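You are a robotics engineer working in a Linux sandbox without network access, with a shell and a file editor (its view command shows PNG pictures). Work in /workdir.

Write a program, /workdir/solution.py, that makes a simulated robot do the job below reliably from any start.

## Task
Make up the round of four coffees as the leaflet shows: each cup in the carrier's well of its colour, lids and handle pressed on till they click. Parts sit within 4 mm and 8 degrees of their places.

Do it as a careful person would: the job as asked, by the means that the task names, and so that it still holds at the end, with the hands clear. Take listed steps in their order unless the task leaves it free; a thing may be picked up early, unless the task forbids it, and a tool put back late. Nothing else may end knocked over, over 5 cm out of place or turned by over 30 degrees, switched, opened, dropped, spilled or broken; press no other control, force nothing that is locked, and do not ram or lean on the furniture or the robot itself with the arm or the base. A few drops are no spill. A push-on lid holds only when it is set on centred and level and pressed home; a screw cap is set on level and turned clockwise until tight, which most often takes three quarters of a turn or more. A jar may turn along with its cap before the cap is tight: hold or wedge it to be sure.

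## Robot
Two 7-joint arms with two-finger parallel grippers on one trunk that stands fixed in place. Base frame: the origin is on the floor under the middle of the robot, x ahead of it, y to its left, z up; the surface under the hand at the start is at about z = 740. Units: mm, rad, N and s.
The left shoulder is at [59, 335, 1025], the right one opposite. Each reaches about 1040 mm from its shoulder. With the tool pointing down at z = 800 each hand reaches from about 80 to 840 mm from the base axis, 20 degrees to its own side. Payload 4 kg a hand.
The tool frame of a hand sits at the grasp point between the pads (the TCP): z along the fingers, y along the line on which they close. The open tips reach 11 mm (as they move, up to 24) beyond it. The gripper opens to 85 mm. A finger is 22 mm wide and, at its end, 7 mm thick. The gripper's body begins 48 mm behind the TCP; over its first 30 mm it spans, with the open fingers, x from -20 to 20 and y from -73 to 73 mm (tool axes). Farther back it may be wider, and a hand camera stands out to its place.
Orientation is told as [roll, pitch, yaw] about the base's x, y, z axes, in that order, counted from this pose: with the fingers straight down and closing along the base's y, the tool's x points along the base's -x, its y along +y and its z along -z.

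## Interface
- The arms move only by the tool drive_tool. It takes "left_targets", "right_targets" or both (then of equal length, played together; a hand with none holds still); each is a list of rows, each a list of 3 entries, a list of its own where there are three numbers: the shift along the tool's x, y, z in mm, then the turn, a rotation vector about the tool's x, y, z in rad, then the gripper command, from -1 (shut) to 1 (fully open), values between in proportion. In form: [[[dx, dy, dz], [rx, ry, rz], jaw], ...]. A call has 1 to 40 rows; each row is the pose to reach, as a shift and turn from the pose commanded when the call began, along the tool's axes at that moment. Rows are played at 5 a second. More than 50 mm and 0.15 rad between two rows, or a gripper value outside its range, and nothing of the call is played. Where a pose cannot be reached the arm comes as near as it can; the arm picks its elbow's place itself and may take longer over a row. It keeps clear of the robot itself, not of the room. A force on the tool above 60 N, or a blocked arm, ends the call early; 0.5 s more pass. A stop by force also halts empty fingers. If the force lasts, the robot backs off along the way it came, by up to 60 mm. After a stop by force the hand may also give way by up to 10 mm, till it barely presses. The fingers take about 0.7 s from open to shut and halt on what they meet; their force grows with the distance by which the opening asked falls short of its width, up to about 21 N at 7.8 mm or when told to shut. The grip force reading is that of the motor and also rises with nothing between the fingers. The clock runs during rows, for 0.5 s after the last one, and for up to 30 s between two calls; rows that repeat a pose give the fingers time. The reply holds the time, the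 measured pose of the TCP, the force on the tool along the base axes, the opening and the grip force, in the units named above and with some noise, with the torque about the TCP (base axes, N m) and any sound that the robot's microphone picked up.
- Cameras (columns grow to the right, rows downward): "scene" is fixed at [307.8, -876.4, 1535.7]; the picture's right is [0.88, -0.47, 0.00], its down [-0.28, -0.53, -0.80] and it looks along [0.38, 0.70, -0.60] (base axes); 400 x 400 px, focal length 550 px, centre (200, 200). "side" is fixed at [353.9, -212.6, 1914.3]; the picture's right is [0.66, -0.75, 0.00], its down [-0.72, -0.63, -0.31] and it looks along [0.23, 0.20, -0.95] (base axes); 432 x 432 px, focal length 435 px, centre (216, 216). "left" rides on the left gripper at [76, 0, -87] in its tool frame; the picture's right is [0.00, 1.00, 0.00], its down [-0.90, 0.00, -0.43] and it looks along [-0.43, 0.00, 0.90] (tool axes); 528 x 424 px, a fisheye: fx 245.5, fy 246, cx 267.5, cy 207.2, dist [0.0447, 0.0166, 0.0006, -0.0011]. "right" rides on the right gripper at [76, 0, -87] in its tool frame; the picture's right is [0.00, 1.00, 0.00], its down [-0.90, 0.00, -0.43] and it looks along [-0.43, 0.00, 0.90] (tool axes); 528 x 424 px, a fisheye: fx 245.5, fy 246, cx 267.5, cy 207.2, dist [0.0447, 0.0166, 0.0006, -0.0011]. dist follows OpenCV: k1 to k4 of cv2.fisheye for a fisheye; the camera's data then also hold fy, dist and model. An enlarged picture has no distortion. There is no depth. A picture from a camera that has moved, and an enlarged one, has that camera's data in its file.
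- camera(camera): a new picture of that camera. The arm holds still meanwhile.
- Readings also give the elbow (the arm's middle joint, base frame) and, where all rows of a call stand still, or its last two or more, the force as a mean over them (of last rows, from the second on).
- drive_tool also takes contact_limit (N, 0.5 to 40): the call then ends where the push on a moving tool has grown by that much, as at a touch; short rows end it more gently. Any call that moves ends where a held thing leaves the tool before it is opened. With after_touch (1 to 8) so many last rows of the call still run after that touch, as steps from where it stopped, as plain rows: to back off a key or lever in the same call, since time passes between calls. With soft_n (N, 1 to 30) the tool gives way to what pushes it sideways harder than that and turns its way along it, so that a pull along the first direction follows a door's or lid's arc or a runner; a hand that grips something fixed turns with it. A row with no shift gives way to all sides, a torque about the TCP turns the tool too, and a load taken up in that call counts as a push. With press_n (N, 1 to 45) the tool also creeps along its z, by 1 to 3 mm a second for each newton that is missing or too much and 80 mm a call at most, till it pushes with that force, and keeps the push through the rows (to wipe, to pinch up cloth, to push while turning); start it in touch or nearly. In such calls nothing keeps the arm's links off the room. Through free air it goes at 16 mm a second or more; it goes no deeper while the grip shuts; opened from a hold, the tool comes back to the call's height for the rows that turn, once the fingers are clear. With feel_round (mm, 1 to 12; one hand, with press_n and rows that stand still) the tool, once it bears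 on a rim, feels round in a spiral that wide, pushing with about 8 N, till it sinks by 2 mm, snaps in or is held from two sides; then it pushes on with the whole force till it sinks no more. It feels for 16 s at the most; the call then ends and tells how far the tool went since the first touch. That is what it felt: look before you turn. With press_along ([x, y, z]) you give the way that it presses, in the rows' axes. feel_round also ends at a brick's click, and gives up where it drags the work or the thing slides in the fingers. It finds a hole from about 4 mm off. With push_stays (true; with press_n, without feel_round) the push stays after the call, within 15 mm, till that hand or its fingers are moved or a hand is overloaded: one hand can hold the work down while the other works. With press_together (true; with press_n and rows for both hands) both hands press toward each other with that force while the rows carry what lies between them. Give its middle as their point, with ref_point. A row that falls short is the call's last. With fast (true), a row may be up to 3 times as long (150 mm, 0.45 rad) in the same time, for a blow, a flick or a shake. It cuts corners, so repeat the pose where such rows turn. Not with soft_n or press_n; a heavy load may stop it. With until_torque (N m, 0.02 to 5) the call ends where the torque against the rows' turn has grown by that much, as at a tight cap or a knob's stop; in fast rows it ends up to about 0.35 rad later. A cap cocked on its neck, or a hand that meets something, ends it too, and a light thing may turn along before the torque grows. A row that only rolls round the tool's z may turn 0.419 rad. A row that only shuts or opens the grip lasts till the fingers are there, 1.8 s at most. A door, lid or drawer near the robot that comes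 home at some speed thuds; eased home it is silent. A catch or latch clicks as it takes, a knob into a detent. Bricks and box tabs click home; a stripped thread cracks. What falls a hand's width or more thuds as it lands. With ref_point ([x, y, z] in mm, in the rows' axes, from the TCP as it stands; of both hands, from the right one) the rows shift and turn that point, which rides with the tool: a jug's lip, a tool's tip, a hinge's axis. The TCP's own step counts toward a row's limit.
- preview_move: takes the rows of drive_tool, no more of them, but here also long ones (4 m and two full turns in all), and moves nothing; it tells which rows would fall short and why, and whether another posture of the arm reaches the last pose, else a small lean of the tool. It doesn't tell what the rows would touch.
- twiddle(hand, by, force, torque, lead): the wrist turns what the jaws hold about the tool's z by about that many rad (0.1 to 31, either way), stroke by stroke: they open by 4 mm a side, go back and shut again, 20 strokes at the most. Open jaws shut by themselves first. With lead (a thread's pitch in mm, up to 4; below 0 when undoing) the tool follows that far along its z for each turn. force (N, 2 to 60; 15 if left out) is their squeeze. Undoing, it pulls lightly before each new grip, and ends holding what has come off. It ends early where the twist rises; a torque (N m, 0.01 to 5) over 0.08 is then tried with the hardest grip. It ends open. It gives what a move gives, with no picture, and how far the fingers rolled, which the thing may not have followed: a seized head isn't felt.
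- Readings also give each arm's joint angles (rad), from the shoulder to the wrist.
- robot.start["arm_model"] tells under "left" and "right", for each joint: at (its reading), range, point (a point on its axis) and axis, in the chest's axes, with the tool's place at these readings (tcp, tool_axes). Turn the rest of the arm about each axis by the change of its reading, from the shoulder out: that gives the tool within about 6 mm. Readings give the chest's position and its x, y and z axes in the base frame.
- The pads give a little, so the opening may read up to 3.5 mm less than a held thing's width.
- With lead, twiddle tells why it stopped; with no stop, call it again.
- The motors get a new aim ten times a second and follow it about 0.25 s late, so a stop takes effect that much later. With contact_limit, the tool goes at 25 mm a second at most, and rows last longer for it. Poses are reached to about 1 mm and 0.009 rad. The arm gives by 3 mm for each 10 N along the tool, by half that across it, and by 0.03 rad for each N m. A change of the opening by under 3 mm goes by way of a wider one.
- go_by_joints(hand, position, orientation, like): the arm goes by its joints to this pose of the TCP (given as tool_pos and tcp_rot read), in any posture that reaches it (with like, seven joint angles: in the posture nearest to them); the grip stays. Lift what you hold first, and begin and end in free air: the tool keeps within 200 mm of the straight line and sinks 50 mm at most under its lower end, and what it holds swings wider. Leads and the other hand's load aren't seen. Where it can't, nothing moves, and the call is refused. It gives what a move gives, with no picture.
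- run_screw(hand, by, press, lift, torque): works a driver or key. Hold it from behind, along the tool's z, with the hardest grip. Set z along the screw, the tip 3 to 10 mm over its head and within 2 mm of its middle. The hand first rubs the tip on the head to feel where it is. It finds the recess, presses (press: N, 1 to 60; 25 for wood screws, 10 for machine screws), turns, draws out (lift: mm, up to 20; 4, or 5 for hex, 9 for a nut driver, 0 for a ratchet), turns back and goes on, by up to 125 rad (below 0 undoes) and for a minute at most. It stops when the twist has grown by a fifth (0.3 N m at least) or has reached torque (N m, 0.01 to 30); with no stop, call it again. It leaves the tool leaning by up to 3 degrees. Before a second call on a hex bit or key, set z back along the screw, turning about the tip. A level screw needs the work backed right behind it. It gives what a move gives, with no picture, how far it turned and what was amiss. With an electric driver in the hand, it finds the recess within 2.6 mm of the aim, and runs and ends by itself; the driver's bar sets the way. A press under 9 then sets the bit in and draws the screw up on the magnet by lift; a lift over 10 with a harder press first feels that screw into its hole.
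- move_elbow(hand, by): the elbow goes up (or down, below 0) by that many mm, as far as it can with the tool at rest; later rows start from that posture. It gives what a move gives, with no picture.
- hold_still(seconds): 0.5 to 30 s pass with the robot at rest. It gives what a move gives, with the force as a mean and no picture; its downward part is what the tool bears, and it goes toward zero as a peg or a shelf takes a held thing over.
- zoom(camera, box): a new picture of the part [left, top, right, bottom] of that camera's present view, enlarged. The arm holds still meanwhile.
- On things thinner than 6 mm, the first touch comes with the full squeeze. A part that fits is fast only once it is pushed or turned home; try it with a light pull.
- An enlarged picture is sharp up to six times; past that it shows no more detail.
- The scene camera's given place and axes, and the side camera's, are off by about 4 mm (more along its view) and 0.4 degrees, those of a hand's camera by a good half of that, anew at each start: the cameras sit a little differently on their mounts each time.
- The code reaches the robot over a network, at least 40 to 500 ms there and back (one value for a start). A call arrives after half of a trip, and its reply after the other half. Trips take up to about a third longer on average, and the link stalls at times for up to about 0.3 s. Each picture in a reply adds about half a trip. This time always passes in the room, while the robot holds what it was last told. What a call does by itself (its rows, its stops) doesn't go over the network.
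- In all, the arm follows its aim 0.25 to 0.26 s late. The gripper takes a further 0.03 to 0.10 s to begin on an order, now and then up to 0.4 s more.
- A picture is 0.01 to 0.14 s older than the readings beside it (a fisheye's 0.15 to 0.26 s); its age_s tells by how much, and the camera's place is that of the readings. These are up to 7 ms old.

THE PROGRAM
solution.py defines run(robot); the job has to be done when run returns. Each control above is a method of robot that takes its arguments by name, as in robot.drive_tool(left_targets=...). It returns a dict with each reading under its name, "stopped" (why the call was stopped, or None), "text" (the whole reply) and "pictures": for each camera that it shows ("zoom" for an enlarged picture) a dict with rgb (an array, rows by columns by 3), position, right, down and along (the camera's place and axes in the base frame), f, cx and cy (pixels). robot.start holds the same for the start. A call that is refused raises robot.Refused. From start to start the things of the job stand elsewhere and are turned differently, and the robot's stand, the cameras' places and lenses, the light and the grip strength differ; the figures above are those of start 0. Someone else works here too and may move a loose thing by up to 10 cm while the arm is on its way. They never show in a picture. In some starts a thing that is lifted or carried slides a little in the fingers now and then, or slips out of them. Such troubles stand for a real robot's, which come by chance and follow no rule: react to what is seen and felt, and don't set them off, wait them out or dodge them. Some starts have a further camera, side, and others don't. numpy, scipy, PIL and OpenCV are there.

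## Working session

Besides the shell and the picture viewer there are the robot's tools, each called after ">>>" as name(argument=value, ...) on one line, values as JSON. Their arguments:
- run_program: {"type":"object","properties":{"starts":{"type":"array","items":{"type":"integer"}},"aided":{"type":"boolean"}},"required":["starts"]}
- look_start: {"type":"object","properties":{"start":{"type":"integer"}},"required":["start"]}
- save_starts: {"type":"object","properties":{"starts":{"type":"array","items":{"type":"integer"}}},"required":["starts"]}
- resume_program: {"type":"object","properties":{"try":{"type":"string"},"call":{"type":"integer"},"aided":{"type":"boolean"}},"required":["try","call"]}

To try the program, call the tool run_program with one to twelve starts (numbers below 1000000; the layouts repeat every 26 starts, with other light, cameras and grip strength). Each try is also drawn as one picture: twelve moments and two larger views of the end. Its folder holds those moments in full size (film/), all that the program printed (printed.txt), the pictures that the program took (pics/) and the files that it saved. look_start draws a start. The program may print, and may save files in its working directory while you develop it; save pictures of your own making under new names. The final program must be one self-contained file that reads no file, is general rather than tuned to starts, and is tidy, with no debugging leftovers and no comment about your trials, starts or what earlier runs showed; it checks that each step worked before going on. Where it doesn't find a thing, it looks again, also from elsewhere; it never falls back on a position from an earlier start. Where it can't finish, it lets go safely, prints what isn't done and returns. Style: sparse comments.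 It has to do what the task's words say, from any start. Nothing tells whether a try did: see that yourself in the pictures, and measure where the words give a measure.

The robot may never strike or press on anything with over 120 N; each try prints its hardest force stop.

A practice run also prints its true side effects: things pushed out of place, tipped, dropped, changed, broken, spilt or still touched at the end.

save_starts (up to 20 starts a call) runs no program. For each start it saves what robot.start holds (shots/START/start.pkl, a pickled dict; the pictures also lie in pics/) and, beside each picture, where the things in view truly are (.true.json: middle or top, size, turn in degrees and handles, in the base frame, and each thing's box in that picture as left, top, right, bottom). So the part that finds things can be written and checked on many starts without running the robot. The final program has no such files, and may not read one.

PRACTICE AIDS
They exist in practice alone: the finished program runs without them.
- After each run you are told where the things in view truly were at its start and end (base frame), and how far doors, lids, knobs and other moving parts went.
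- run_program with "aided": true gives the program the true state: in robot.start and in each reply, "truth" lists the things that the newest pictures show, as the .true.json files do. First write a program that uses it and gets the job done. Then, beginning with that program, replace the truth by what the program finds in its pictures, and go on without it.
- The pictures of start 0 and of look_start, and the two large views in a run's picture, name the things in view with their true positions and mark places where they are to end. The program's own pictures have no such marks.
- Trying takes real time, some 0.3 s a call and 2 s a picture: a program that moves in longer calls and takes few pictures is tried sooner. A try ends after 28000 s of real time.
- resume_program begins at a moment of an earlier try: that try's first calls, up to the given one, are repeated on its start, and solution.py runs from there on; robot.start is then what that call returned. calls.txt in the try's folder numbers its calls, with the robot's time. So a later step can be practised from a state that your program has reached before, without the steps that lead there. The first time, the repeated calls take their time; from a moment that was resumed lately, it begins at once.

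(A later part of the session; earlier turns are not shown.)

```bash
cd /workdir && ls -la . dev tmp runs | head -120 && cat dev/10_core.py
```

```text
.:
total 48
drwxr-xr-x  8 agent agent  4096 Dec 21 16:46 .
drwxr-xr-x 22 root  root   4096 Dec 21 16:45 ..
drwxr-xr-x  2 agent agent  4096 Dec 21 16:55 dev
-rw-r--r--  1 agent agent   614 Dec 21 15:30 mont.py
drwxr-xr-x  2 agent agent  4096 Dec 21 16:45 pics
drwxr-xr-x 23 agent agent  4096 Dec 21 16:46 runs
drwxr-xr-x 22 agent agent  4096 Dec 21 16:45 shots
-rw-r--r--  1 agent agent 12217 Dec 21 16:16 solution.py
drwxr-xr-x  3 agent agent  4096 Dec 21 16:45 start0
drwxr-xr-x  2 agent agent  4096 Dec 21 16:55 tmp

dev:
total 88
drwxr-xr-x 2 agent agent  4096 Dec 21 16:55 .
drwxr-xr-x 8 agent agent  4096 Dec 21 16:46 ..
-rw-r--r-- 1 agent agent 10319 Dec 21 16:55 10_core.py
-rw-r--r-- 1 agent agent  4851 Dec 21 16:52 20_view.py
-rw-r--r-- 1 agent agent 10794 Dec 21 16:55 22_things.py
-rw-r--r-- 1 agent agent  4950 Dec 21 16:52 24_fit.py
-rw-r--r-- 1 agent agent  5186 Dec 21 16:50 26_search.py
-rw-r--r-- 1 agent agent  8207 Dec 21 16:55 30_plan.py
-rw-r--r-- 1 agent agent  3342 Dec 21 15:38 base.py
-rw-r--r-- 1 agent agent  1024 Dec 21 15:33 cam.py
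-rw-r--r-- 1 agent agent  1974 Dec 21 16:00 collect1.py
-rw-r--r-- 1 agent agent  1870 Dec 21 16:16 collect2.py
-rw-r--r-- 1 agent agent  3087 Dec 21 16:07 data.py

runs:
total 92
drwxr-xr-x 23 agent agent 4096 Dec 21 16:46 .
drwxr-xr-x  8 agent agent 4096 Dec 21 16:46 ..
drwxr-xr-x  2 agent agent 4096 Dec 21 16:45 001_start0
drwxr-xr-x  2 agent agent 4096 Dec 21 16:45 003_start0
drwxr-xr-x  2 agent agent 4096 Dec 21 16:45 004_start0
drwxr-xr-x  2 agent agent 4096 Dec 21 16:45 005_start2
drwxr-xr-x  2 agent agent 4096 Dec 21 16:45 006_start2
drwxr-xr-x  2 agent agent 4096 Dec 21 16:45 007_start2
drwxr-xr-x  2 agent agent 4096 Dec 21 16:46 008_start0
drwxr-xr-x  2 agent agent 4096 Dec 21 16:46 008_start13
drwxr-xr-x  2 agent agent 4096 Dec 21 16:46 009_start11
drwxr-xr-x  2 agent agent 4096 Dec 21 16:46 009_start12
drwxr-xr-x  2 agent agent 4096 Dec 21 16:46 009_start15
drwxr-xr-x  2 agent agent 4096 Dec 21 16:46 009_start17
drwxr-xr-x  2 agent agent 4096 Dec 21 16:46 009_start3
drwxr-xr-x  2 agent agent 4096 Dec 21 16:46 009_start6
drwxr-xr-x  2 agent agent 4096 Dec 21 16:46 009_start8
drwxr-xr-x  2 agent agent 4096 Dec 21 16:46 010_start0
drwxr-xr-x  2 agent agent 4096 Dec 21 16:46 010_start3
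drwxr-xr-x  2 agent agent 4096 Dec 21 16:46 010_start8
drwxr-xr-x  2 agent agent 4096 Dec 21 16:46 011_start0
drwxr-xr-x  2 agent agent 4096 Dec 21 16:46 011_start3
drwxr-xr-x  2 agent agent 4096 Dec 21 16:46 011_start8

tmp:
total 3852
drwxr-xr-x 2 agent agent    4096 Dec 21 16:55 .
drwxr-xr-x 8 agent agent    4096 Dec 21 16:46 ..
-rw-r--r-- 1 agent agent 2328132 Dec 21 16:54 a.png
-rw-r--r-- 1 agent agent 1517463 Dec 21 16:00 b.png
-rw-r--r-- 1 agent agent    4761 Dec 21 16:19 b.py
-rw-r--r-- 1 agent agent     736 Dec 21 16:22 cal.pkl
-rw-r--r-- 1 agent agent    1053 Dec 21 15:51 k.py
-rw-r--r-- 1 agent agent    1958 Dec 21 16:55 p.py
-rw-r--r-- 1 agent agent     781 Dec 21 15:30 s.py
-rw-r--r-- 1 agent agent    2340 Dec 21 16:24 s2.py
-rw-r--r-- 1 agent agent   44307 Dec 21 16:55 sol_mod.py
-rw-r--r-- 1 agent agent     488 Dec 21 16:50 t.py
-rw-r--r-- 1 agent agent     883 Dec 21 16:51 t2.py
-rw-r--r-- 1 agent agent    1271 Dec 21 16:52 t3.py
"""Makes up the coffee round: four cups into their wells, four lids, then the handle.

Lengths are in mm and angles in rad, in the base frame unless a name says otherwise.
"""
from collections import namedtuple

import cv2
import numpy as np
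from scipy.optimize import least_squares
from scipy.spatial import ConvexHull
from scipy.spatial.transform import Rotation

UP = np.array([0.0, 0.0, 1.0])
FINGERS_DOWN = np.diag([-1.0, 1.0, -1.0])
SIDE = {'left': 1, 'right': -1}
FULL_OPENING = 85.0

Pose = namedtuple('Pose', 'p R')


class Setback(Exception):
    """A step did not work out; it may be tried again after a new look."""


def turn(vector):
    return Rotation.from_rotvec(vector).as_matrix()


def turn_of(matrix):
    return Rotation.from_matrix(matrix).as_rotvec()


def spin(yaw):
    return turn(np.multiply.outer(yaw, UP))


def wrap(angle, period=2 * np.pi):
    return (angle + period / 2) % period - period / 2


def unit(v):
    return v / np.maximum(np.linalg.norm(v, axis=-1, keepdims=True), 1e-9)


def aim(yaw, tilt=0.0):
    """Tool axes. A positive tilt takes the camera under the hand, a negative one over it."""
    return spin(yaw) @ turn(np.multiply.outer(tilt, [0.0, -1.0, 0.0])) @ FINGERS_DOWN


def yaw_of(R):
    return np.arctan2(-R[..., 0, 1], R[..., 1, 1])


def shifted(pose, by):
    return Pose(pose.p + by, pose.R)


def compose(a, b):
    return Pose(a.p + (a.R @ b.p[..., None])[..., 0], a.R @ b.R)


def inverse(a):
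    return Pose(-a.R.T @ a.p, a.R.T)


def place(pose, points):
    return points @ np.swapaxes(pose.R, -1, -2) + pose.p[..., None, :]


def sweep(a, b, yaw_change=None, least=2):
    """Closely spaced poses from a to b, turning about the vertical by yaw_change."""
    if yaw_change is None:
        yaw_change = wrap(yaw_of(b.R) - yaw_of(a.R))
    rest = turn_of(a.R.T @ spin(-yaw_change) @ b.R)
    count = least + int(max(np.linalg.norm(b.p - a.p) / 8, (abs(yaw_change) + np.linalg.norm(rest)) / 0.05))
    t = np.linspace(0, 1, count)
    return Pose(a.p + np.outer(t, b.p - a.p), spin(t * yaw_change) @ a.R @ turn(np.outer(t, rest)))


def pick(path, index):
    return Pose(path.p[index], path.R[index])


def paced(path, step, swing=0.125, ramp=2):
    """Poses along a path, one for each row, with a soft start and end."""
    angles = np.linalg.norm(turn_of(np.swapaxes(path.R[:-1], 1, 2) @ path.R[1:]), axis=1)
    lengths = np.linalg.norm(np.diff(path.p, axis=0), axis=1)
    reached = np.concatenate([[0], np.cumsum(np.maximum(lengths / step, angles / swing) + 1e-9)])
    speeds = np.convolve(np.ones(int(np.ceil(reached[-1]))), np.ones(ramp))
    at = np.interp(np.cumsum(speeds) / speeds.sum() * reached[-1], reached, np.arange(len(reached)))
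    i = np.minimum(at.astype(int), len(reached) - 2)
    t = (at - i)[:, None]
    return Pose(path.p[i] + t * (path.p[i + 1] - path.p[i]),
                path.R[i] @ turn(t * turn_of(np.swapaxes(path.R[i], 1, 2) @ path.R[i + 1])))


def tip_length(opening):
    """How far the fingertips reach beyond the TCP."""
    return np.sqrt(57.15 ** 2 - (opening / 2 - 5.5) ** 2) - 32.6


def box_corners(xs, ys, zs):
    return np.array([[x, y, z] for x in xs for y in ys for z in zs], float)


def hand_blocks(opening):
    """The fingers and the palm as convex blocks of eight corners, in tool axes."""
    half, tip = opening / 2, tip_length(opening)
    blocks = [box_corners((-20, 20), (-38, 38), (-80, -48))]
    for s in (-1, 1):
        blocks.append(box_corners((-11, 11), (s * half, s * (half + 7)), (tip - 38, tip)))
        for low, high in (((13.5, half + 7, half + 11, tip - 24), (13.5, half - 2, half + 25, tip - 44)),
                          ((14.0, half + 10, half + 26, tip - 44), (14.0, 38, 72, -78)),
                          ((19.5, half - 3, half + 11, tip - 42), (19.5, 6, 20, -80))):
            blocks.append(np.array([[x * end[0], s * y, end[3]]
                                    for x in (-1, 1) for end in (low, high) for y in end[1:3]]))
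    return blocks


class Link:
    """The connection to the robot; keeps the newest readings and counts clicks."""

    def __init__(self, robot):
        self.robot = robot
        self.readings = dict(robot.start)
        self.clicks = 0

    def call(self, control, **arguments):
        try:
            reply = getattr(self.robot, control)(**arguments)
        except self.robot.Refused as refusal:
            raise Setback(f'{control} was refused: {refusal}') from None
        self.readings.update(reply)
        sound = str(reply.get('heard', ''))
        self.clicks += 'snap' in sound or 'click' in sound
        return reply


class Arm:
    def __init__(self, link, name):
        self.link, self.name, self.side = link, name, SIDE[name]
        model = link.readings['arm_model'][name]
        points = np.array(model['point'])
        self.shoulder = points[1] + link.readings['chest position']
        self.upper_arm = np.linalg.norm(points[3] - points[1])
        self.forearm = np.linalg.norm(points[5] - points[3])
        self.hand_length = np.linalg.norm(model['tcp'] - points[5])
        self.ordered = self.pose
        self.jaw = min(self.opening, FULL_OPENING)
        self.mount_error, self.calibrated = np.zeros(6), False
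        self.load = self.hold = None

    def reading(self, what):
        return np.array(self.link.readings[f'{self.name}_{what}'], float)

    @property
    def pose(self):
        return Pose(self.reading('tool_pos'),
                    Rotation.from_euler('xyz', self.reading('tcp_rot')).as_matrix() @ FINGERS_DOWN)

    @property
    def opening(self):
        return float(self.reading('opening'))

    @property
    def force(self):
        return self.reading('ft_force')

    def posture(self, poses):
        """With the elbow up: spare reach, joints 5, 6 and 7."""
        x, y, z = np.moveaxis(poses.R, -1, 0)
        span = poses.p - self.hand_length * z - self.shoulder
        d = np.linalg.norm(span, axis=-1, keepdims=True)
        out = span / d
        lift = unit(UP - out * out[..., 2:])
        along = np.clip((self.forearm ** 2 + d ** 2 - self.upper_arm ** 2) / (2 * d * self.forearm), -1, 1)
        forearm = along * out - np.sqrt(1 - along ** 2) * lift
        hinge = np.cross(lift, out)
        spare = np.minimum(self.upper_arm + self.forearm - d[..., 0], d[..., 0] - 290)
        twist = np.arctan2((z * hinge).sum(-1), (z * np.cross(hinge, forearm)).sum(-1))
        bend = np.arccos(np.clip((forearm * z).sum(-1), -1, 1))
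        roll = -self.side * np.arctan2((forearm * y).sum(-1), (forearm * x).sum(-1))
        return spare, twist, bend, roll

    def strain(self, poses):
        """A cost for awkward postures, infinite for those out of reach."""
        spare, twist, bend, roll = self.posture(poses)
        within = (spare > 10) & (bend > 0.3) & (bend < 1.92) & (abs(twist) < 1.9) & (abs(roll) < 2.5)
        cost = sum(np.maximum(excess, 0) ** 2 for excess in (
            (45 - spare) / 35, (0.7 - bend) / 0.35, (bend - 1.7) / 0.25, (abs(twist) - 1.2) / 0.7,
            (abs(roll) - 1.7) / 0.7))
        return np.where(within, cost, np.inf)

    def rows(self, poses):
        start = self.ordered
        shifts, turns = (poses.p - start.p) @ start.R, turn_of(start.R.T @ poses.R)
        for i in range(1, len(turns)):
            other_way = turns[i] - 2 * np.pi * unit(turns[i])
            if np.linalg.norm(other_way - turns[i - 1]) < np.linalg.norm(turns[i] - turns[i - 1]):
                turns[i] = other_way
        jaw = float(np.clip(2 * self.jaw / FULL_OPENING - 1, -1, 1))
        return [[shift.tolist(), vector.tolist(), jaw] for shift, vector in zip(shifts, turns)]

    def can_follow(self, path):
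        """Asks the robot itself whether the path is within its reach."""
        marks = np.unique(np.linspace(0, len(path.p) - 1, min(38, len(path.p))).round().astype(int))
        reply = self.link.call('preview_move', **{f'{self.name}_targets': self.rows(pick(path, marks))})
        return 'fall short' not in reply['text']

    def play(self, poses, **options):
        """Plays one row for each pose. Returns False if a touch ended the move early."""
        while len(poses.p):
            far = np.linalg.norm(turn_of(self.ordered.R.T @ poses.R), axis=1) > 2.9
            count = min(40, np.argmax(far) if far.any() else len(far))
            part, poses = pick(poses, slice(count)), pick(poses, slice(count, None))
            reply = self.link.call('drive_tool', **{f'{self.name}_targets': self.rows(part)}, **options)
            if 'out of reach' in reply['text']:
                self.ordered = self.pose
                raise Setback(f'the {self.name} arm fell short')
            if reply['stopped']:
                self.ordered = self.pose
                return False
            self.ordered = pick(part, -1)
        return True

    def follow(self, path, step=45, ramp=2):
        if not self.play(paced(path, step, ramp=ramp)):
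            raise Setback(f'the {self.name} hand was stopped on its way')
        if np.linalg.norm(self.pose.p - self.ordered.p) > 4:
            self.ordered = self.pose

    def move(self, pose, step=45):
        self.follow(sweep(self.ordered, pose), step)

    def rise(self, by, step=25):
        self.move(shifted(self.ordered, by * UP), step)

    def feel(self, by, limit, step=5):
        """Moves slowly till the push grows by limit. Returns True if it did."""
        path = sweep(self.ordered, shifted(self.ordered, by))
        return not self.play(paced(path, step, ramp=1), contact_limit=limit)

    def set_jaw(self, opening):
        self.jaw = opening
        self.play(pick(sweep(self.ordered, self.ordered), [0, 0, 0]))

    def settle(self, pose, point=np.zeros(3), tolerance=0.5):
        """Corrects the arm's sag and friction till a point on the tool is where pose has it."""
        self.move(pose, 20)
        for _ in range(4):
            now = self.pose
            miss = pose.p + pose.R @ point - now.p - now.R @ point
            lean = turn_of(pose.R @ now.R.T)
            if np.linalg.norm(miss * [1, 1, 0.5]) < tolerance and np.linalg.norm(lean) < 0.012:
                break
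            R = turn(0.8 * lean) @ self.ordered.R
            self.play(Pose((self.ordered.p + 0.8 * miss + (self.ordered.R - R) @ point)[None], R[None]))
```

```bash
cd /workdir && cat dev/20_view.py dev/22_things.py
```

```text
COLOURS = ('red', 'green', 'blue', 'yellow')
# Hue, its spread and the saturation from which a colour counts.
TINTS = {'red': (0.0, 0.42, 0.2), 'green': (2.45, 0.6, 0.12), 'blue': (3.8, 0.5, 0.22), 'yellow': (0.85, 0.35, 0.22)}
NOMINAL_TABLE = 740.0
CAMERA_MOUNT = np.array([76.0, 0.0, -87.0])


def ramp(value, start, end):
    return np.clip((value - start) / (end - start), 0, 1)


def grid(xs, ys, zs):
    return np.stack(np.meshgrid(xs, ys, zs), -1).reshape(-1, 3).astype(float)


class View:
    """One picture with its camera. Colours are taken relative to the table's."""

    def __init__(self, picture, arm=None, white=None):
        self.data, self.arm = picture, arm
        self.rgb = np.asarray(picture['rgb'], np.float32)
        axes = Rotation.from_matrix(np.array([picture[k] for k in ('right', 'down', 'along')]).T).as_matrix()
        self.given = Pose(np.array(picture['position'], float), axes)
        self.blocked = np.zeros(self.rgb.shape[:2], np.uint8)
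        if picture.get('model') == 'fisheye':
            rows, columns = np.indices(self.blocked.shape)
            self.blocked[np.hypot(columns - picture['cx'], rows - picture['cy']) > 1.12 * picture['f']] = 1
        if arm:
            self.tool = arm.pose
            self.given = Pose(self.tool.p + self.tool.R @ CAMERA_MOUNT, axes)
            self.block_hand(arm.opening)
        self.white = self.table_colour() if white is None else white
        self.channels = self.split()

    @property
    def camera(self):
        if not self.arm:
            return self.given
        return compose(self.given, Pose(self.arm.mount_error[:3], turn(self.arm.mount_error[3:])))

    def project(self, points):
        camera, data = self.camera, self.data
        local = (points - camera.p) @ camera.R
        if data.get('model') == 'fisheye':
            radius = np.hypot(local[..., 0], local[..., 1]) + 1e-9
            angle = np.minimum(np.arctan2(radius, local[..., 2]), 1.7)
            scale = angle * np.polyval([*data['dist'][::-1], 1], angle ** 2) / radius
        else:
            scale = 1 / np.maximum(local[..., 2], 1e-3)
        focal = [data['f'], data.get('fy', data['f'])]
        return local[..., :2] * scale[..., None] * focal + [data['cx'] - 0.5, data['cy'] - 0.5]

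    def block_hand(self, opening):
        grow = max(1, round(self.data['f'] * 0.022))
        for block in hand_blocks(opening):
            outline = np.concatenate([block, (block[:, None] + block[None]).reshape(-1, 3) / 2])
            pixels = np.clip(self.project(place(self.tool, outline)), -5000, 5000)
            hull = cv2.convexHull(pixels.round().astype(np.int32))
            cv2.fillConvexPoly(self.blocked, hull, 1)
            cv2.polylines(self.blocked, [hull], True, 1, 2 * grow)

    def read(self, image, pixels, outside=0):
        flat = np.asarray(pixels, np.float32).reshape(-1, 2)
        padded = np.concatenate([flat, np.zeros((-len(flat) % 512 or 512, 2), np.float32)]).reshape(-1, 512, 2)
        values = cv2.remap(image, padded, None, cv2.INTER_LINEAR, borderMode=cv2.BORDER_CONSTANT, borderValue=outside)
        return values.reshape(-1, *image.shape[2:])[:len(flat)].reshape(*pixels.shape[:-1], *image.shape[2:])

    def sees(self, pixels):
        return self.read(self.blocked, pixels, 1) == 0

    def table_colour(self):
        pixels = self.project(grid(np.arange(330, 850, 8), np.arange(-500, 500, 8), NOMINAL_TABLE))
        colours = self.read(self.rgb, pixels[self.sees(pixels)])
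        if len(colours) < 50:
            colours = self.rgb.reshape(-1, 3)
        return np.median(colours[colours.sum(1) >= np.quantile(colours.sum(1), 0.4)], axis=0) + 1e-3

    def split(self):
        """Contrasts for finding edges, and shares from 0 to 1 for telling what is where."""
        r, g, b = np.moveaxis(self.rgb / self.white, -1, 0).astype(np.float32)
        grey = (r + g + b) / 3
        channels = {'grey': grey, 'bright': np.max([r, g, b], axis=0),
                    'red': r - g, 'green': 2 * (g - r), 'blue': b - r, 'yellow': (r + g) / 2 - b}
        u, v = r - (g + b) / 2, 0.866 * (g - b)
        saturation, hue = np.hypot(u, v) / (grey + 0.2), np.arctan2(v, u)
        for colour, (middle, spread, least) in TINTS.items():
            channels['is ' + colour] = (ramp(saturation, 0.75 * least, 1.25 * least)
                                        * ramp(abs(wrap(hue - middle)), spread + 0.1, spread - 0.1))
        channels['coloured'] = np.max([channels['is ' + colour] for colour in COLOURS], axis=0)
        channels['plain'] = 1 - channels['coloured']
        channels['dark'] = ramp(grey, 0.78, 0.58) * channels['plain']
        channels['pale'] = ramp(grey, 0.55, 0.75) * channels['plain']
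        channels['bare'] = cv2.erode(ramp(grey, 0.62, 0.8) * channels['plain'], np.ones((4, 4)))
        return channels


YAWS = np.linspace(0, 2 * np.pi, 32, endpoint=False)

Edge = namedtuple('Edge', 'points outward channel profile')
Probe = namedtuple('Probe', 'points normals channel')


def circle(radius, z=0.0, count=32, at=(0, 0)):
    angles = np.linspace(0, 2 * np.pi, count, endpoint=False)
    return np.stack([at[0] + radius * np.cos(angles), at[1] + radius * np.sin(angles), np.full(count, z)], 1)


def lathe(*profile, count=32, at=(0, 0)):
    return np.concatenate([circle(radius, z, count, at) for radius, z in profile])


def ring_probe(channel, profile, count, rise, at=(0, 0)):
    """Points round an axis whose surface faces outward, and upward by rise."""
    return Probe(lathe(*profile, count=count, at=at), unit(lathe(*[(1, rise)] * len(profile), count=count)), channel)


def facing_out(points, tangents, centre, eye):
    across = unit(np.cross(tangents, points - eye))
    return across * np.sign(((points - centre) * across).sum(1, keepdims=True))


def ring_edge(radius, z, eye, at=(0, 0)):
    points, centre = circle(radius, z, 48, at), np.array([*at, z])
    return points, facing_out(points, np.cross(UP, points - centre), centre, eye)


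class Solid:
    """A convex piece of a thing."""

    def __init__(self, points):
        self.points, self.centre = points, points.mean(0)
        self.radius = np.linalg.norm(points - self.centre, axis=1).max()
        self.planes = np.unique(ConvexHull(points).equations.round(4), axis=0)

    def distance(self, points):
        return (points @ self.planes[:, :3].T + self.planes[:, 3]).max(-1)

    def overlaps(self, points, eye, behind=False):
        """Which points it hides from the eye; with behind, also those that it lies behind."""
        start = self.planes[:, :3] @ eye + self.planes[:, 3] + 0.3
        rate = (points - eye) @ self.planes[:, :3].T + 1e-9
        enter = np.where(rate < 0, -start / rate, 0).max(-1)
        leave = np.where(rate > 0, -start / rate, 9 if behind else 1).min(-1)
        return enter < leave

    def outline(self, eye, spacing=2.5):
        axes = np.linalg.svd((self.centre - eye)[None])[2]
        local = (self.points - eye) @ axes.T
        corners = self.points[cv2.convexHull(np.float32(1000 * local[:, 1:] / local[:, :1]), returnPoints=False)[:, 0]]
        sides = np.roll(corners, -1, axis=0) - corners
        ends = np.cumsum(np.linalg.norm(np.cross(sides, axes[0]), axis=1))
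        at = np.interp(np.arange(spacing / 2, ends[-1], spacing), [0, *ends], np.arange(len(ends) + 1))
        side = at.astype(int)
        points = corners[side] + (at - side)[:, None] * sides[side]
        return points, facing_out(points, sides[side], self.centre, eye)


def grip_at(R, corner, width):
    """The tool pose that has the lowest corner of the shut fingertips at corner."""
    return Pose(corner - R @ [-11, 0, tip_length(width)], R)


class Thing:
    """Something on the table. Its shape is given in its own frame, with z along its axis.

    levels: the heights over the table at which its origin may rest; stances: how it may stand there.
    marks: what a picture shows round its origin in any stance; turned_marks: what depends on the stance.
    leeway: how far a fit may shift and turn it. grips: tool poses in its frame, each with a cost.
    """
    solids, marks, turned_marks, grips = [], [], [], []
    levels, stances, symmetries = [0], np.eye(3)[None], np.eye(3)[None]
    SIDESTEP = 55.0

    def __init__(self, name, pose=None):
        self.name, self.pose = name, pose

    @property
    def points(self):
        return np.concatenate([solid.points for solid in self.solids])

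    def silhouette(self, eye, solids):
        parts = []
        for solid in solids:
            points, outward = solid.outline(eye)
            free = np.ones(len(points), bool)
            for other in self.solids:
                if other is not solid:
                    free &= ~other.overlaps(points + np.multiply.outer([0, 2], outward), eye, behind=True).any(0)
            parts.append((points[free], outward[free]))
        return [np.concatenate(part) for part in zip(*parts)]

    def edges(self, eye):
        return [Edge(*self.silhouette(eye, self.solids), 'bright', 'rise')]

    def merges_with(self, other):
        """Whether its outline is lost in front of the other thing."""
        return False

    def hides(self, points, eye, behind=False):
        points, eye = (points - self.pose.p) @ self.pose.R, (eye - self.pose.p) @ self.pose.R
        return np.any([solid.overlaps(points, eye, behind) for solid in self.solids], axis=0)

    def distance(self, points, within=40):
        points = (points - self.pose.p) @ self.pose.R
        distances = np.full(points.shape[:-1], float(within))
        for solid in self.solids:
            near = ((points - solid.centre) ** 2).sum(-1) < (solid.radius + within) ** 2
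            distances[near] = np.minimum(distances[near], solid.distance(points[near]))
        return distances


class Carrier(Thing):
    """Origin on the table, under the socket; the handle's bar belongs along x."""
    CORNERS = dict(zip(COLOURS, np.array([(-1, 1), (1, 1), (-1, -1), (1, -1)])))
    WELLS = {colour: 45.8 * corner for colour, corner in CORNERS.items()}
    FLOOR, WELL_TOP, SOCKET_TOP, SOCKET_FLOOR = 6.5, 31.0, 26.0, 10.0
    plate = Solid(np.concatenate([lathe((34.8, 0), (34.8, 6), at=49.2 * corner) for corner in CORNERS.values()]))
    wells = {colour: Solid(lathe((27.8, 6), (27.3, 31), at=at)) for colour, at in WELLS.items()}
    solids = [plate, Solid(lathe((11.3, 6), (11.3, 26))), *wells.values()]
    marks = [[Probe(circle(15, 25, 5), UP, 'dark')], [Probe(circle(66, 25, 23), UP, 'coloured')]]
    turned_marks = [[ring_probe('is ' + colour, [(25.5, 26)], 7, 0.5, at) for colour, at in WELLS.items()],
                    [ring_probe('dark', [(50, 6), (75, 6)], 4, 0.8)],
                    [Probe(np.concatenate(grid(93, (-35, 0, 35), 0) @ spin(np.arange(4) * np.pi / 2)), UP, 'pale')]]
    stances = spin(np.arange(0, 2 * np.pi, 0.13))
    leeway = (6, 6, 0, 0, 0, 0.1)

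    def edges(self, eye):
        edges = [Edge(*self.silhouette(eye, [self.plate]), 'grey', 'rise')]
        for colour, well in self.wells.items():
            edges.append(Edge(*well.outline(eye), colour, 'fall'))
            edges.append(Edge(*ring_edge(22.4, self.WELL_TOP, eye, self.WELLS[colour]), 'bright', 'rise'))
        return edges


class Cup(Thing):
    """Origin in the middle of the rim."""
    HEIGHT, WIDTH, OPENING, RELEASE = 54.0, 51.0, 76.0, 66.0
    solids = [Solid(lathe((17.8, -52), (25.6, -1)))]
    levels, symmetries = [54, 71], spin(YAWS)
    leeway = (6, 6, 8, 0.03, 0.03, 0)
    grips = [(Pose(-2 * aim(0, -tilt)[:, 2], aim(0, -tilt)), 1.5 * tilt) for tilt in (0, 0.15, 0.3, 0.45, 0.6, 0.75)]

    def __init__(self, colour, pose=None):
        super().__init__(f'{colour} cup', pose)
        self.colour = colour
        self.marks = [[ring_probe('is ' + colour, [(21.5, -25)], 6, -0.3)],
                      [ring_probe('is ' + colour, [(23, -10), (18, -42)], 9, -0.3)],
                      [Probe(circle(14, 0, 6), UP, 'plain')], [Probe(circle(50, -25, 8), UP, 'plain')]]

    def edges(self, eye):
        points, outward = self.solids[0].outline(eye)
        wall = points[:, 2] < -6
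        coffee, ashore = ring_edge(21.5, -21.6, eye)
        through_mouth = np.linalg.norm(coffee + (eye - coffee) * 21.6 / (eye[2] + 21.6), axis=1) < 22.5
        return [Edge(*ring_edge(25.65, -0.5, eye), 'grey', 'ridge'),
                Edge(points[wall], outward[wall], self.colour, 'fall'),
                Edge(coffee[through_mouth], ashore[through_mouth], 'grey', 'rise')]


class Lid(Thing):
    """Origin in the middle of the skirt's lower edge."""
    HEIGHT, WIDTH, OPENING, RELEASE, OVERLAP = 16.0, 57.0, 73.0, 70.0, 6.0
    solids = [Solid(lathe((28.3, 0), (28.4, 8))), Solid(lathe((25.5, 8), (24.6, 15.6)))]
    marks = [[Probe(circle(10, 10, 3), UP, 'dark')], [Probe(circle(23, 8, 10), UP, 'dark')],
             [ring_probe('pale', [(38, 0)], 14, 0.8)]]
    symmetries = spin(YAWS)
    leeway = (6, 6, 5, 0, 0, 0)
    grips = [(grip_at(aim(0, -tilt), np.array([11 - 6 * ramp(tilt, 0, 0.45), 0, 0.8]), 57), 3 * tilt)
             for tilt in (0, 0.15, 0.3, 0.45, 0.6, 0.75)]

    def edges(self, eye):
        points, outward = ring_edge(19.3, 15.6, eye)
        far = (unit(points * [1, 1, 0]) * unit(eye - points)).sum(1) < -0.2
        return [*super().edges(eye), Edge(points[far], outward[far], 'grey', 'rise')]

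    def merges_with(self, other):
        return isinstance(other, (Lid, Handle))


class Handle(Thing):
    """Origin at the pin's tip; the bar lies along x. Lying on the table, y points up."""
    LENGTH, WIDTH, OPENING, RELEASE, SIDESTEP = 121.0, 16.0, 36.0, 30.0, -60.0
    LYING, FACE = turn([np.pi / 2, 0, 0]), np.array([0.0, 1.0, 0.0])
    solids = [Solid(lathe((5, 0), (6, 1.5), (6, 16))), Solid(lathe((8, 16), (8, 105))),
              Solid(np.concatenate([box_corners((-38 + a, 38 - a), (-8 + b, 8 - b), (105 + c, 121 - c))
                                    for a, b, c in ((0, 3, 3), (3, 0, 3), (3, 3, 0), (1.2, 1.2, 1.2))]))]
    marks = [[Probe(grid(0, 0, 0), FACE, 'dark')], [Probe(circle(17, -4, 8) @ LYING, FACE, 'pale')]]
    turned_marks = [[Probe(grid(0, 0, (20, 50, 80, 110)), FACE, 'dark')],
                    [Probe(grid((-32, -16, 16, 32), 0, 111), FACE, 'dark')],
                    [Probe(np.concatenate([grid((-19, 19), -4, (5, 35, 65, 88)), grid(0, -4, 130)]), FACE, 'pale')]]
    levels = [8]
    stances = spin(np.arange(0, 2 * np.pi, 0.07)) @ LYING
    leeway = (6, 6, 1.5, 0, 0, 0.08)
    grips = [(grip_at(turn([-np.pi / 2, 0, 0]) @ aim(-np.pi / 2, -tilt), np.array([0, -6.8, 77]), 16), cost)
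             for tilt, cost in ((0.52, 0.2), (0.66, 0), (0.8, 0.2))]

    def merges_with(self, other):
        return isinstance(other, Lid)


class Leaflet(Thing):
    """Origin in the middle of its lower edge; it leans back along x. Known by its two lowest drawings."""
    SHEET = turn([0, 0.57, 0]).T
    FACE = np.array([-1.0, 0.0, 0.0]) @ SHEET
    solids = [Solid(np.concatenate([grid((-6, 195), (-212, 212), (0, 8)), grid((148, 195), (-212, 212), 268)]))]
    marks = [[Probe(grid(0, (-115, -90), (33, 57)) @ SHEET, FACE, 'dark')],
             [Probe(grid(0, (-30, 30), (25, 60)) @ SHEET, FACE, 'pale')]]
    turned_marks = [[Probe(grid(0, (-125, -79), (22, 68)) @ SHEET, FACE, 'dark')],
                    [Probe(grid(0, (-150, -54, 0, 45, 165), (20, 45, 70)) @ SHEET, FACE, 'pale'),
                     Probe(grid(0, (-120, -85), (3, 100)) @ SHEET, FACE, 'pale')],
                    [Probe(np.array([[0, 103, 68], [0, 128, 48], [0, 78, 50], [0, 100, 40]]) @ SHEET, FACE, 'dark')]]
    stances = spin(np.arange(-0.4, 0.41, 0.04))
```

```bash
cd /workdir && cat dev/24_fit.py dev/26_search.py
```

```text
Match = namedtuple('Match', 'view points pixels normals scales weights')
Fit = namedtuple('Fit', 'pose support count')


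def trace(view, points, outward, edge, reach):
    """Looks across an expected edge, by up to reach, for the real one."""
    at = view.project(points)
    normals = view.project(points + outward) - at
    scales = np.linalg.norm(normals, axis=1) + 1e-6
    normals /= scales[:, None]
    gap = int(np.clip(round(np.median(scales) * (3.2 if edge.profile == 'ridge' else 1.2)), 3, 12))
    spans = np.maximum(reach * scales, 1.8)
    count = int(2 * min(spans.max(), 60)) + 1
    steps = 0.5 * np.arange(-count - gap, count + gap + 1)
    line = view.read(view.channels[edge.channel], at[:, None] + normals[:, None] * steps[:, None])
    line = cv2.GaussianBlur(line, (0, 0), 1.0 + 0.12 * gap, sigmaY=0.01)
    inside, middle, outside = line[:, :-2 * gap], line[:, gap:-gap], line[:, 2 * gap:]
    if edge.profile == 'ridge':
        response = 2.5 * (middle - np.maximum(inside, outside)) + 0.25 * abs(inside - outside)
    else:
        response = (outside - inside) * (1 if edge.profile == 'rise' else -1)
    steps = steps[gap:-gap]
    peaks = (response[:, 1:-1] >= response[:, :-2]) & (response[:, 1:-1] > response[:, 2:])
    liking = np.where(peaks, response[:, 1:-1], 0) * np.maximum(1 - 0.8 * (steps[1:-1] / spans[:, None]) ** 2, 0)
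    best, rows = liking.argmax(1) + 1, np.arange(len(at))
    before, peak, after = (response[rows, best + k] for k in (-1, 0, 1))
    offsets = steps[best] + np.clip(0.25 * (after - before) / (2 * peak - before - after + 1e-9), -0.5, 0.5)
    weights = np.clip(liking.max(1) / 0.1 - 0.3, 0, 1)
    seen = view.sees(at - 2 * normals) & view.sees(at + 2 * normals)
    return at + offsets[:, None] * normals, normals, scales, weights, seen


def match(thing, pose, view, reach, others=()):
    eye = view.camera.p
    found = []
    for edge in thing.edges((eye - pose.p) @ pose.R):
        points, outward = place(pose, edge.points), edge.outward @ pose.R.T
        if len(points):
            *traced, seen = trace(view, points, outward, edge, reach)
            for other in others:
                seen &= ~other.hides(points + outward, eye, behind=thing.merges_with(other))
            found.append([column[seen] for column in (edge.points, *traced)])
    return Match(view, *(np.concatenate(column) for column in zip(*found)))


def misses(found, pose):
    """Distances between the expected and the real edges, in units of what is usual."""
    pixels = ((found.view.project(place(pose, found.points)) - found.pixels) * found.normals).sum(1)
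    return pixels / np.hypot(0.3, 0.2 * found.scales)


def softened(found, pose, width):
    error = misses(found, pose) / width
    return found.weights * np.sign(error) * np.sqrt(np.log1p(error ** 2))


def moved(pose, change):
    return Pose(pose.p + change[:3], turn(change[3:]) @ pose.R)


def fit(thing, guess, views, leeway, reach=6, others=()):
    """Lays a thing's edges onto those in the views. leeway: how far it may shift (3) and turn (3)."""
    freedoms = np.diag(leeway) if np.ndim(leeway) == 1 else leeway
    freedoms = freedoms[np.any(freedoms, axis=1)]
    amounts = np.zeros(len(freedoms))
    for span in (reach, reach, reach / 2, 2, 1.5):
        matches = [match(thing, moved(guess, amounts @ freedoms), view, span, others) for view in views]

        def residuals(amounts):
            pose = moved(guess, amounts @ freedoms)
            return np.concatenate([amounts, *(softened(found, pose, span / 1.5) for found in matches)])

        amounts = least_squares(residuals, amounts, method='lm', max_nfev=60, xtol=1e-3, ftol=1e-3).x
    pose = moved(guess, amounts @ freedoms)
    good = np.concatenate([found.weights * (abs(misses(found, pose)) < 2.5) for found in matches])
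    return Fit(pose, good.sum() / max(len(good), 1), len(good))


def calibrate(arm, carrier, views, others):
    """Finds how the hand's camera really sits, from views of the carrier from several sides."""
    spread = np.array([2.5, 2.5, 3, 0.005, 0.005, 0.005, 20, 20, 2, 0.2])
    guess = Pose(np.array([*carrier.pose.p[:2], NOMINAL_TABLE]), carrier.pose.R)

    def apply(amounts):
        values = amounts * spread
        arm.mount_error = values[:6]
        return moved(guess, np.array([*values[6:9], 0, 0, values[9]]))

    amounts = np.zeros(len(spread))
    for span in (7, 5, 3, 2, 1.5):
        pose = apply(amounts)
        matches = [match(carrier, pose, view, span, others) for view in views]

        def residuals(amounts):
            pose = apply(amounts)
            return np.concatenate([3 * amounts, *(softened(found, pose, span / 1.5) for found in matches)])

        amounts = least_squares(residuals, amounts, method='lm', max_nfev=150, xtol=1e-3, ftol=1e-4).x
    pose = apply(amounts)
    return Fit(pose, min(np.mean(found.weights * (abs(misses(found, pose)) < 2.5)) for found in matches), len(views))


def rate(probes, poses, views):
    """The share of the probes' points that look as they should, for each pose."""
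    total, weight = 0.3 * 0.03, 0.03
    for probe in probes:
        points = place(poses, probe.points)
        normals = np.atleast_2d(probe.normals) @ np.swapaxes(poses.R, -1, -2)
        for view in views:
            rays = view.camera.p - points
            distances = np.sqrt((rays * rays).sum(-1))
            pixels = view.project(points)
            weights = ramp((rays * normals).sum(-1) / distances, 0, 0.25) * view.sees(pixels)
            weights *= np.minimum(view.data['f'] / distances, 0.8) / len(probes)
            total = total + (weights * view.read(view.channels[probe.channel], pixels)).mean(-1)
            weight = weight + weights.mean(-1)
    return total / weight


def candidates(thing, spots, views, count):
    """The likeliest poses of a thing, well apart, with their scores."""
    turns = len(thing.stances)
    poses, scores = Pose(spots, np.tile(thing.stances[turns // 2], (len(spots), 1, 1))), np.ones(len(spots))
    for stage, probes in enumerate(thing.marks + thing.turned_marks):
        if stage == len(thing.marks):
            best = np.argsort(-scores)[:40000 // turns]
            poses = Pose(np.repeat(poses.p[best], turns, 0), np.tile(thing.stances, (len(best), 1, 1)))
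            scores = np.repeat(np.sqrt(scores[best]), turns)
        if len(scores):
            scores = scores * rate(probes, poses, views)
            keep = scores > max(0.25 * scores.max(), 0.32 * 0.4 ** stage)
            poses, scores = pick(poses, keep), scores[keep]
    found = []
    while len(found) < count and scores.any():
        best = scores.argmax()
        found.append((pick(poses, best), scores[best]))
        scores = scores * (np.linalg.norm(poses.p - poses.p[best], axis=1) > 16)
    return found


class Scene:
    """What is known about the things on the table."""

    def __init__(self):
        self.table = NOMINAL_TABLE
        self.carrier, self.leaflet, self.handle = Carrier('carrier'), Leaflet('leaflet'), Handle('handle')
        self.cups, self.lids = [Cup(colour) for colour in COLOURS], [Lid('lid') for _ in COLOURS]
        self.things = [self.carrier, self.leaflet, *self.cups, *self.lids, self.handle]
        self.riders, self.views = [], []

    def others(self, *things):
        return [other for other in self.things if other.pose and other not in things]

    def put(self, thing, pose):
        """Notes a new pose; what stands on the carrier goes along with it."""
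        if thing is self.carrier:
            for rider in self.riders:
                rider.pose = compose(pose, compose(inverse(thing.pose), rider.pose))
        thing.pose = pose

    def measure(self, thing, view, reach=6):
        """Refines the pose from one view. Tells whether the thing was there."""
        others = self.others(thing)
        result = fit(thing, thing.pose, [view], thing.leeway, reach, others)
        if result.count < 22 or result.support < 0.62:
            return False
        rest = self.table + thing.levels[0] - result.pose.p[2]
        if 0.05 < abs(rest) < 4.5:
            ray = result.pose.p - view.camera.p
            leeway = np.multiply(thing.leeway, [1, 1, 0, 1, 1, 1])
            result = fit(thing, shifted(result.pose, rest * ray / ray[2]), [view], leeway, 2, others)
        self.put(thing, result.pose)
        return True

    def exposure(self, thing, view):
        """How well a view shows the thing where it is taken to be, in pixels a mm."""
        points = place(thing.pose, thing.points[::5])
        seen = view.sees(view.project(points))
        for other in self.others(thing, *(self.riders if thing is self.carrier else ())):
            seen &= ~other.hides(points, view.camera.p)
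        return seen.mean() ** 2 * view.data['f'] / np.linalg.norm(thing.pose.p - view.camera.p)

    def find(self, thing, views, near=None):
        """Searches the whole table, or round near. Tells whether the thing was found."""
        xs, ys = np.arange(300, 1060, 5), np.arange(-620, 620, 5)
        if near is not None:
            xs, ys = near[0] + np.arange(-140, 141, 4), near[1] + np.arange(-140, 141, 4)
        spots = grid(xs, ys, self.table + np.array(thing.levels))
        for other in self.others(thing, *(self.riders if thing is self.carrier else ())):
            if isinstance(other, (Carrier, Leaflet, type(thing))):
                spots = spots[other.distance(spots * [1, 1, 0] + (other.pose.p[2] - 3 * isinstance(other, Cup)) * UP) > 8]
        before = thing.pose
        for pose, score in candidates(thing, spots, views, 6):
            if thing is self.leaflet:
                thing.pose = pose if score > 0.55 else before
                return score > 0.55
            self.put(thing, pose)
            clearest = sorted((view for view in views if view.arm), key=lambda view: -self.exposure(thing, view))
            if any(self.exposure(thing, view) > 0.25 and self.measure(thing, view, 8) for view in clearest[:2]):
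                return True
        if before:
            self.put(thing, before)
        thing.pose = before
        return False
```

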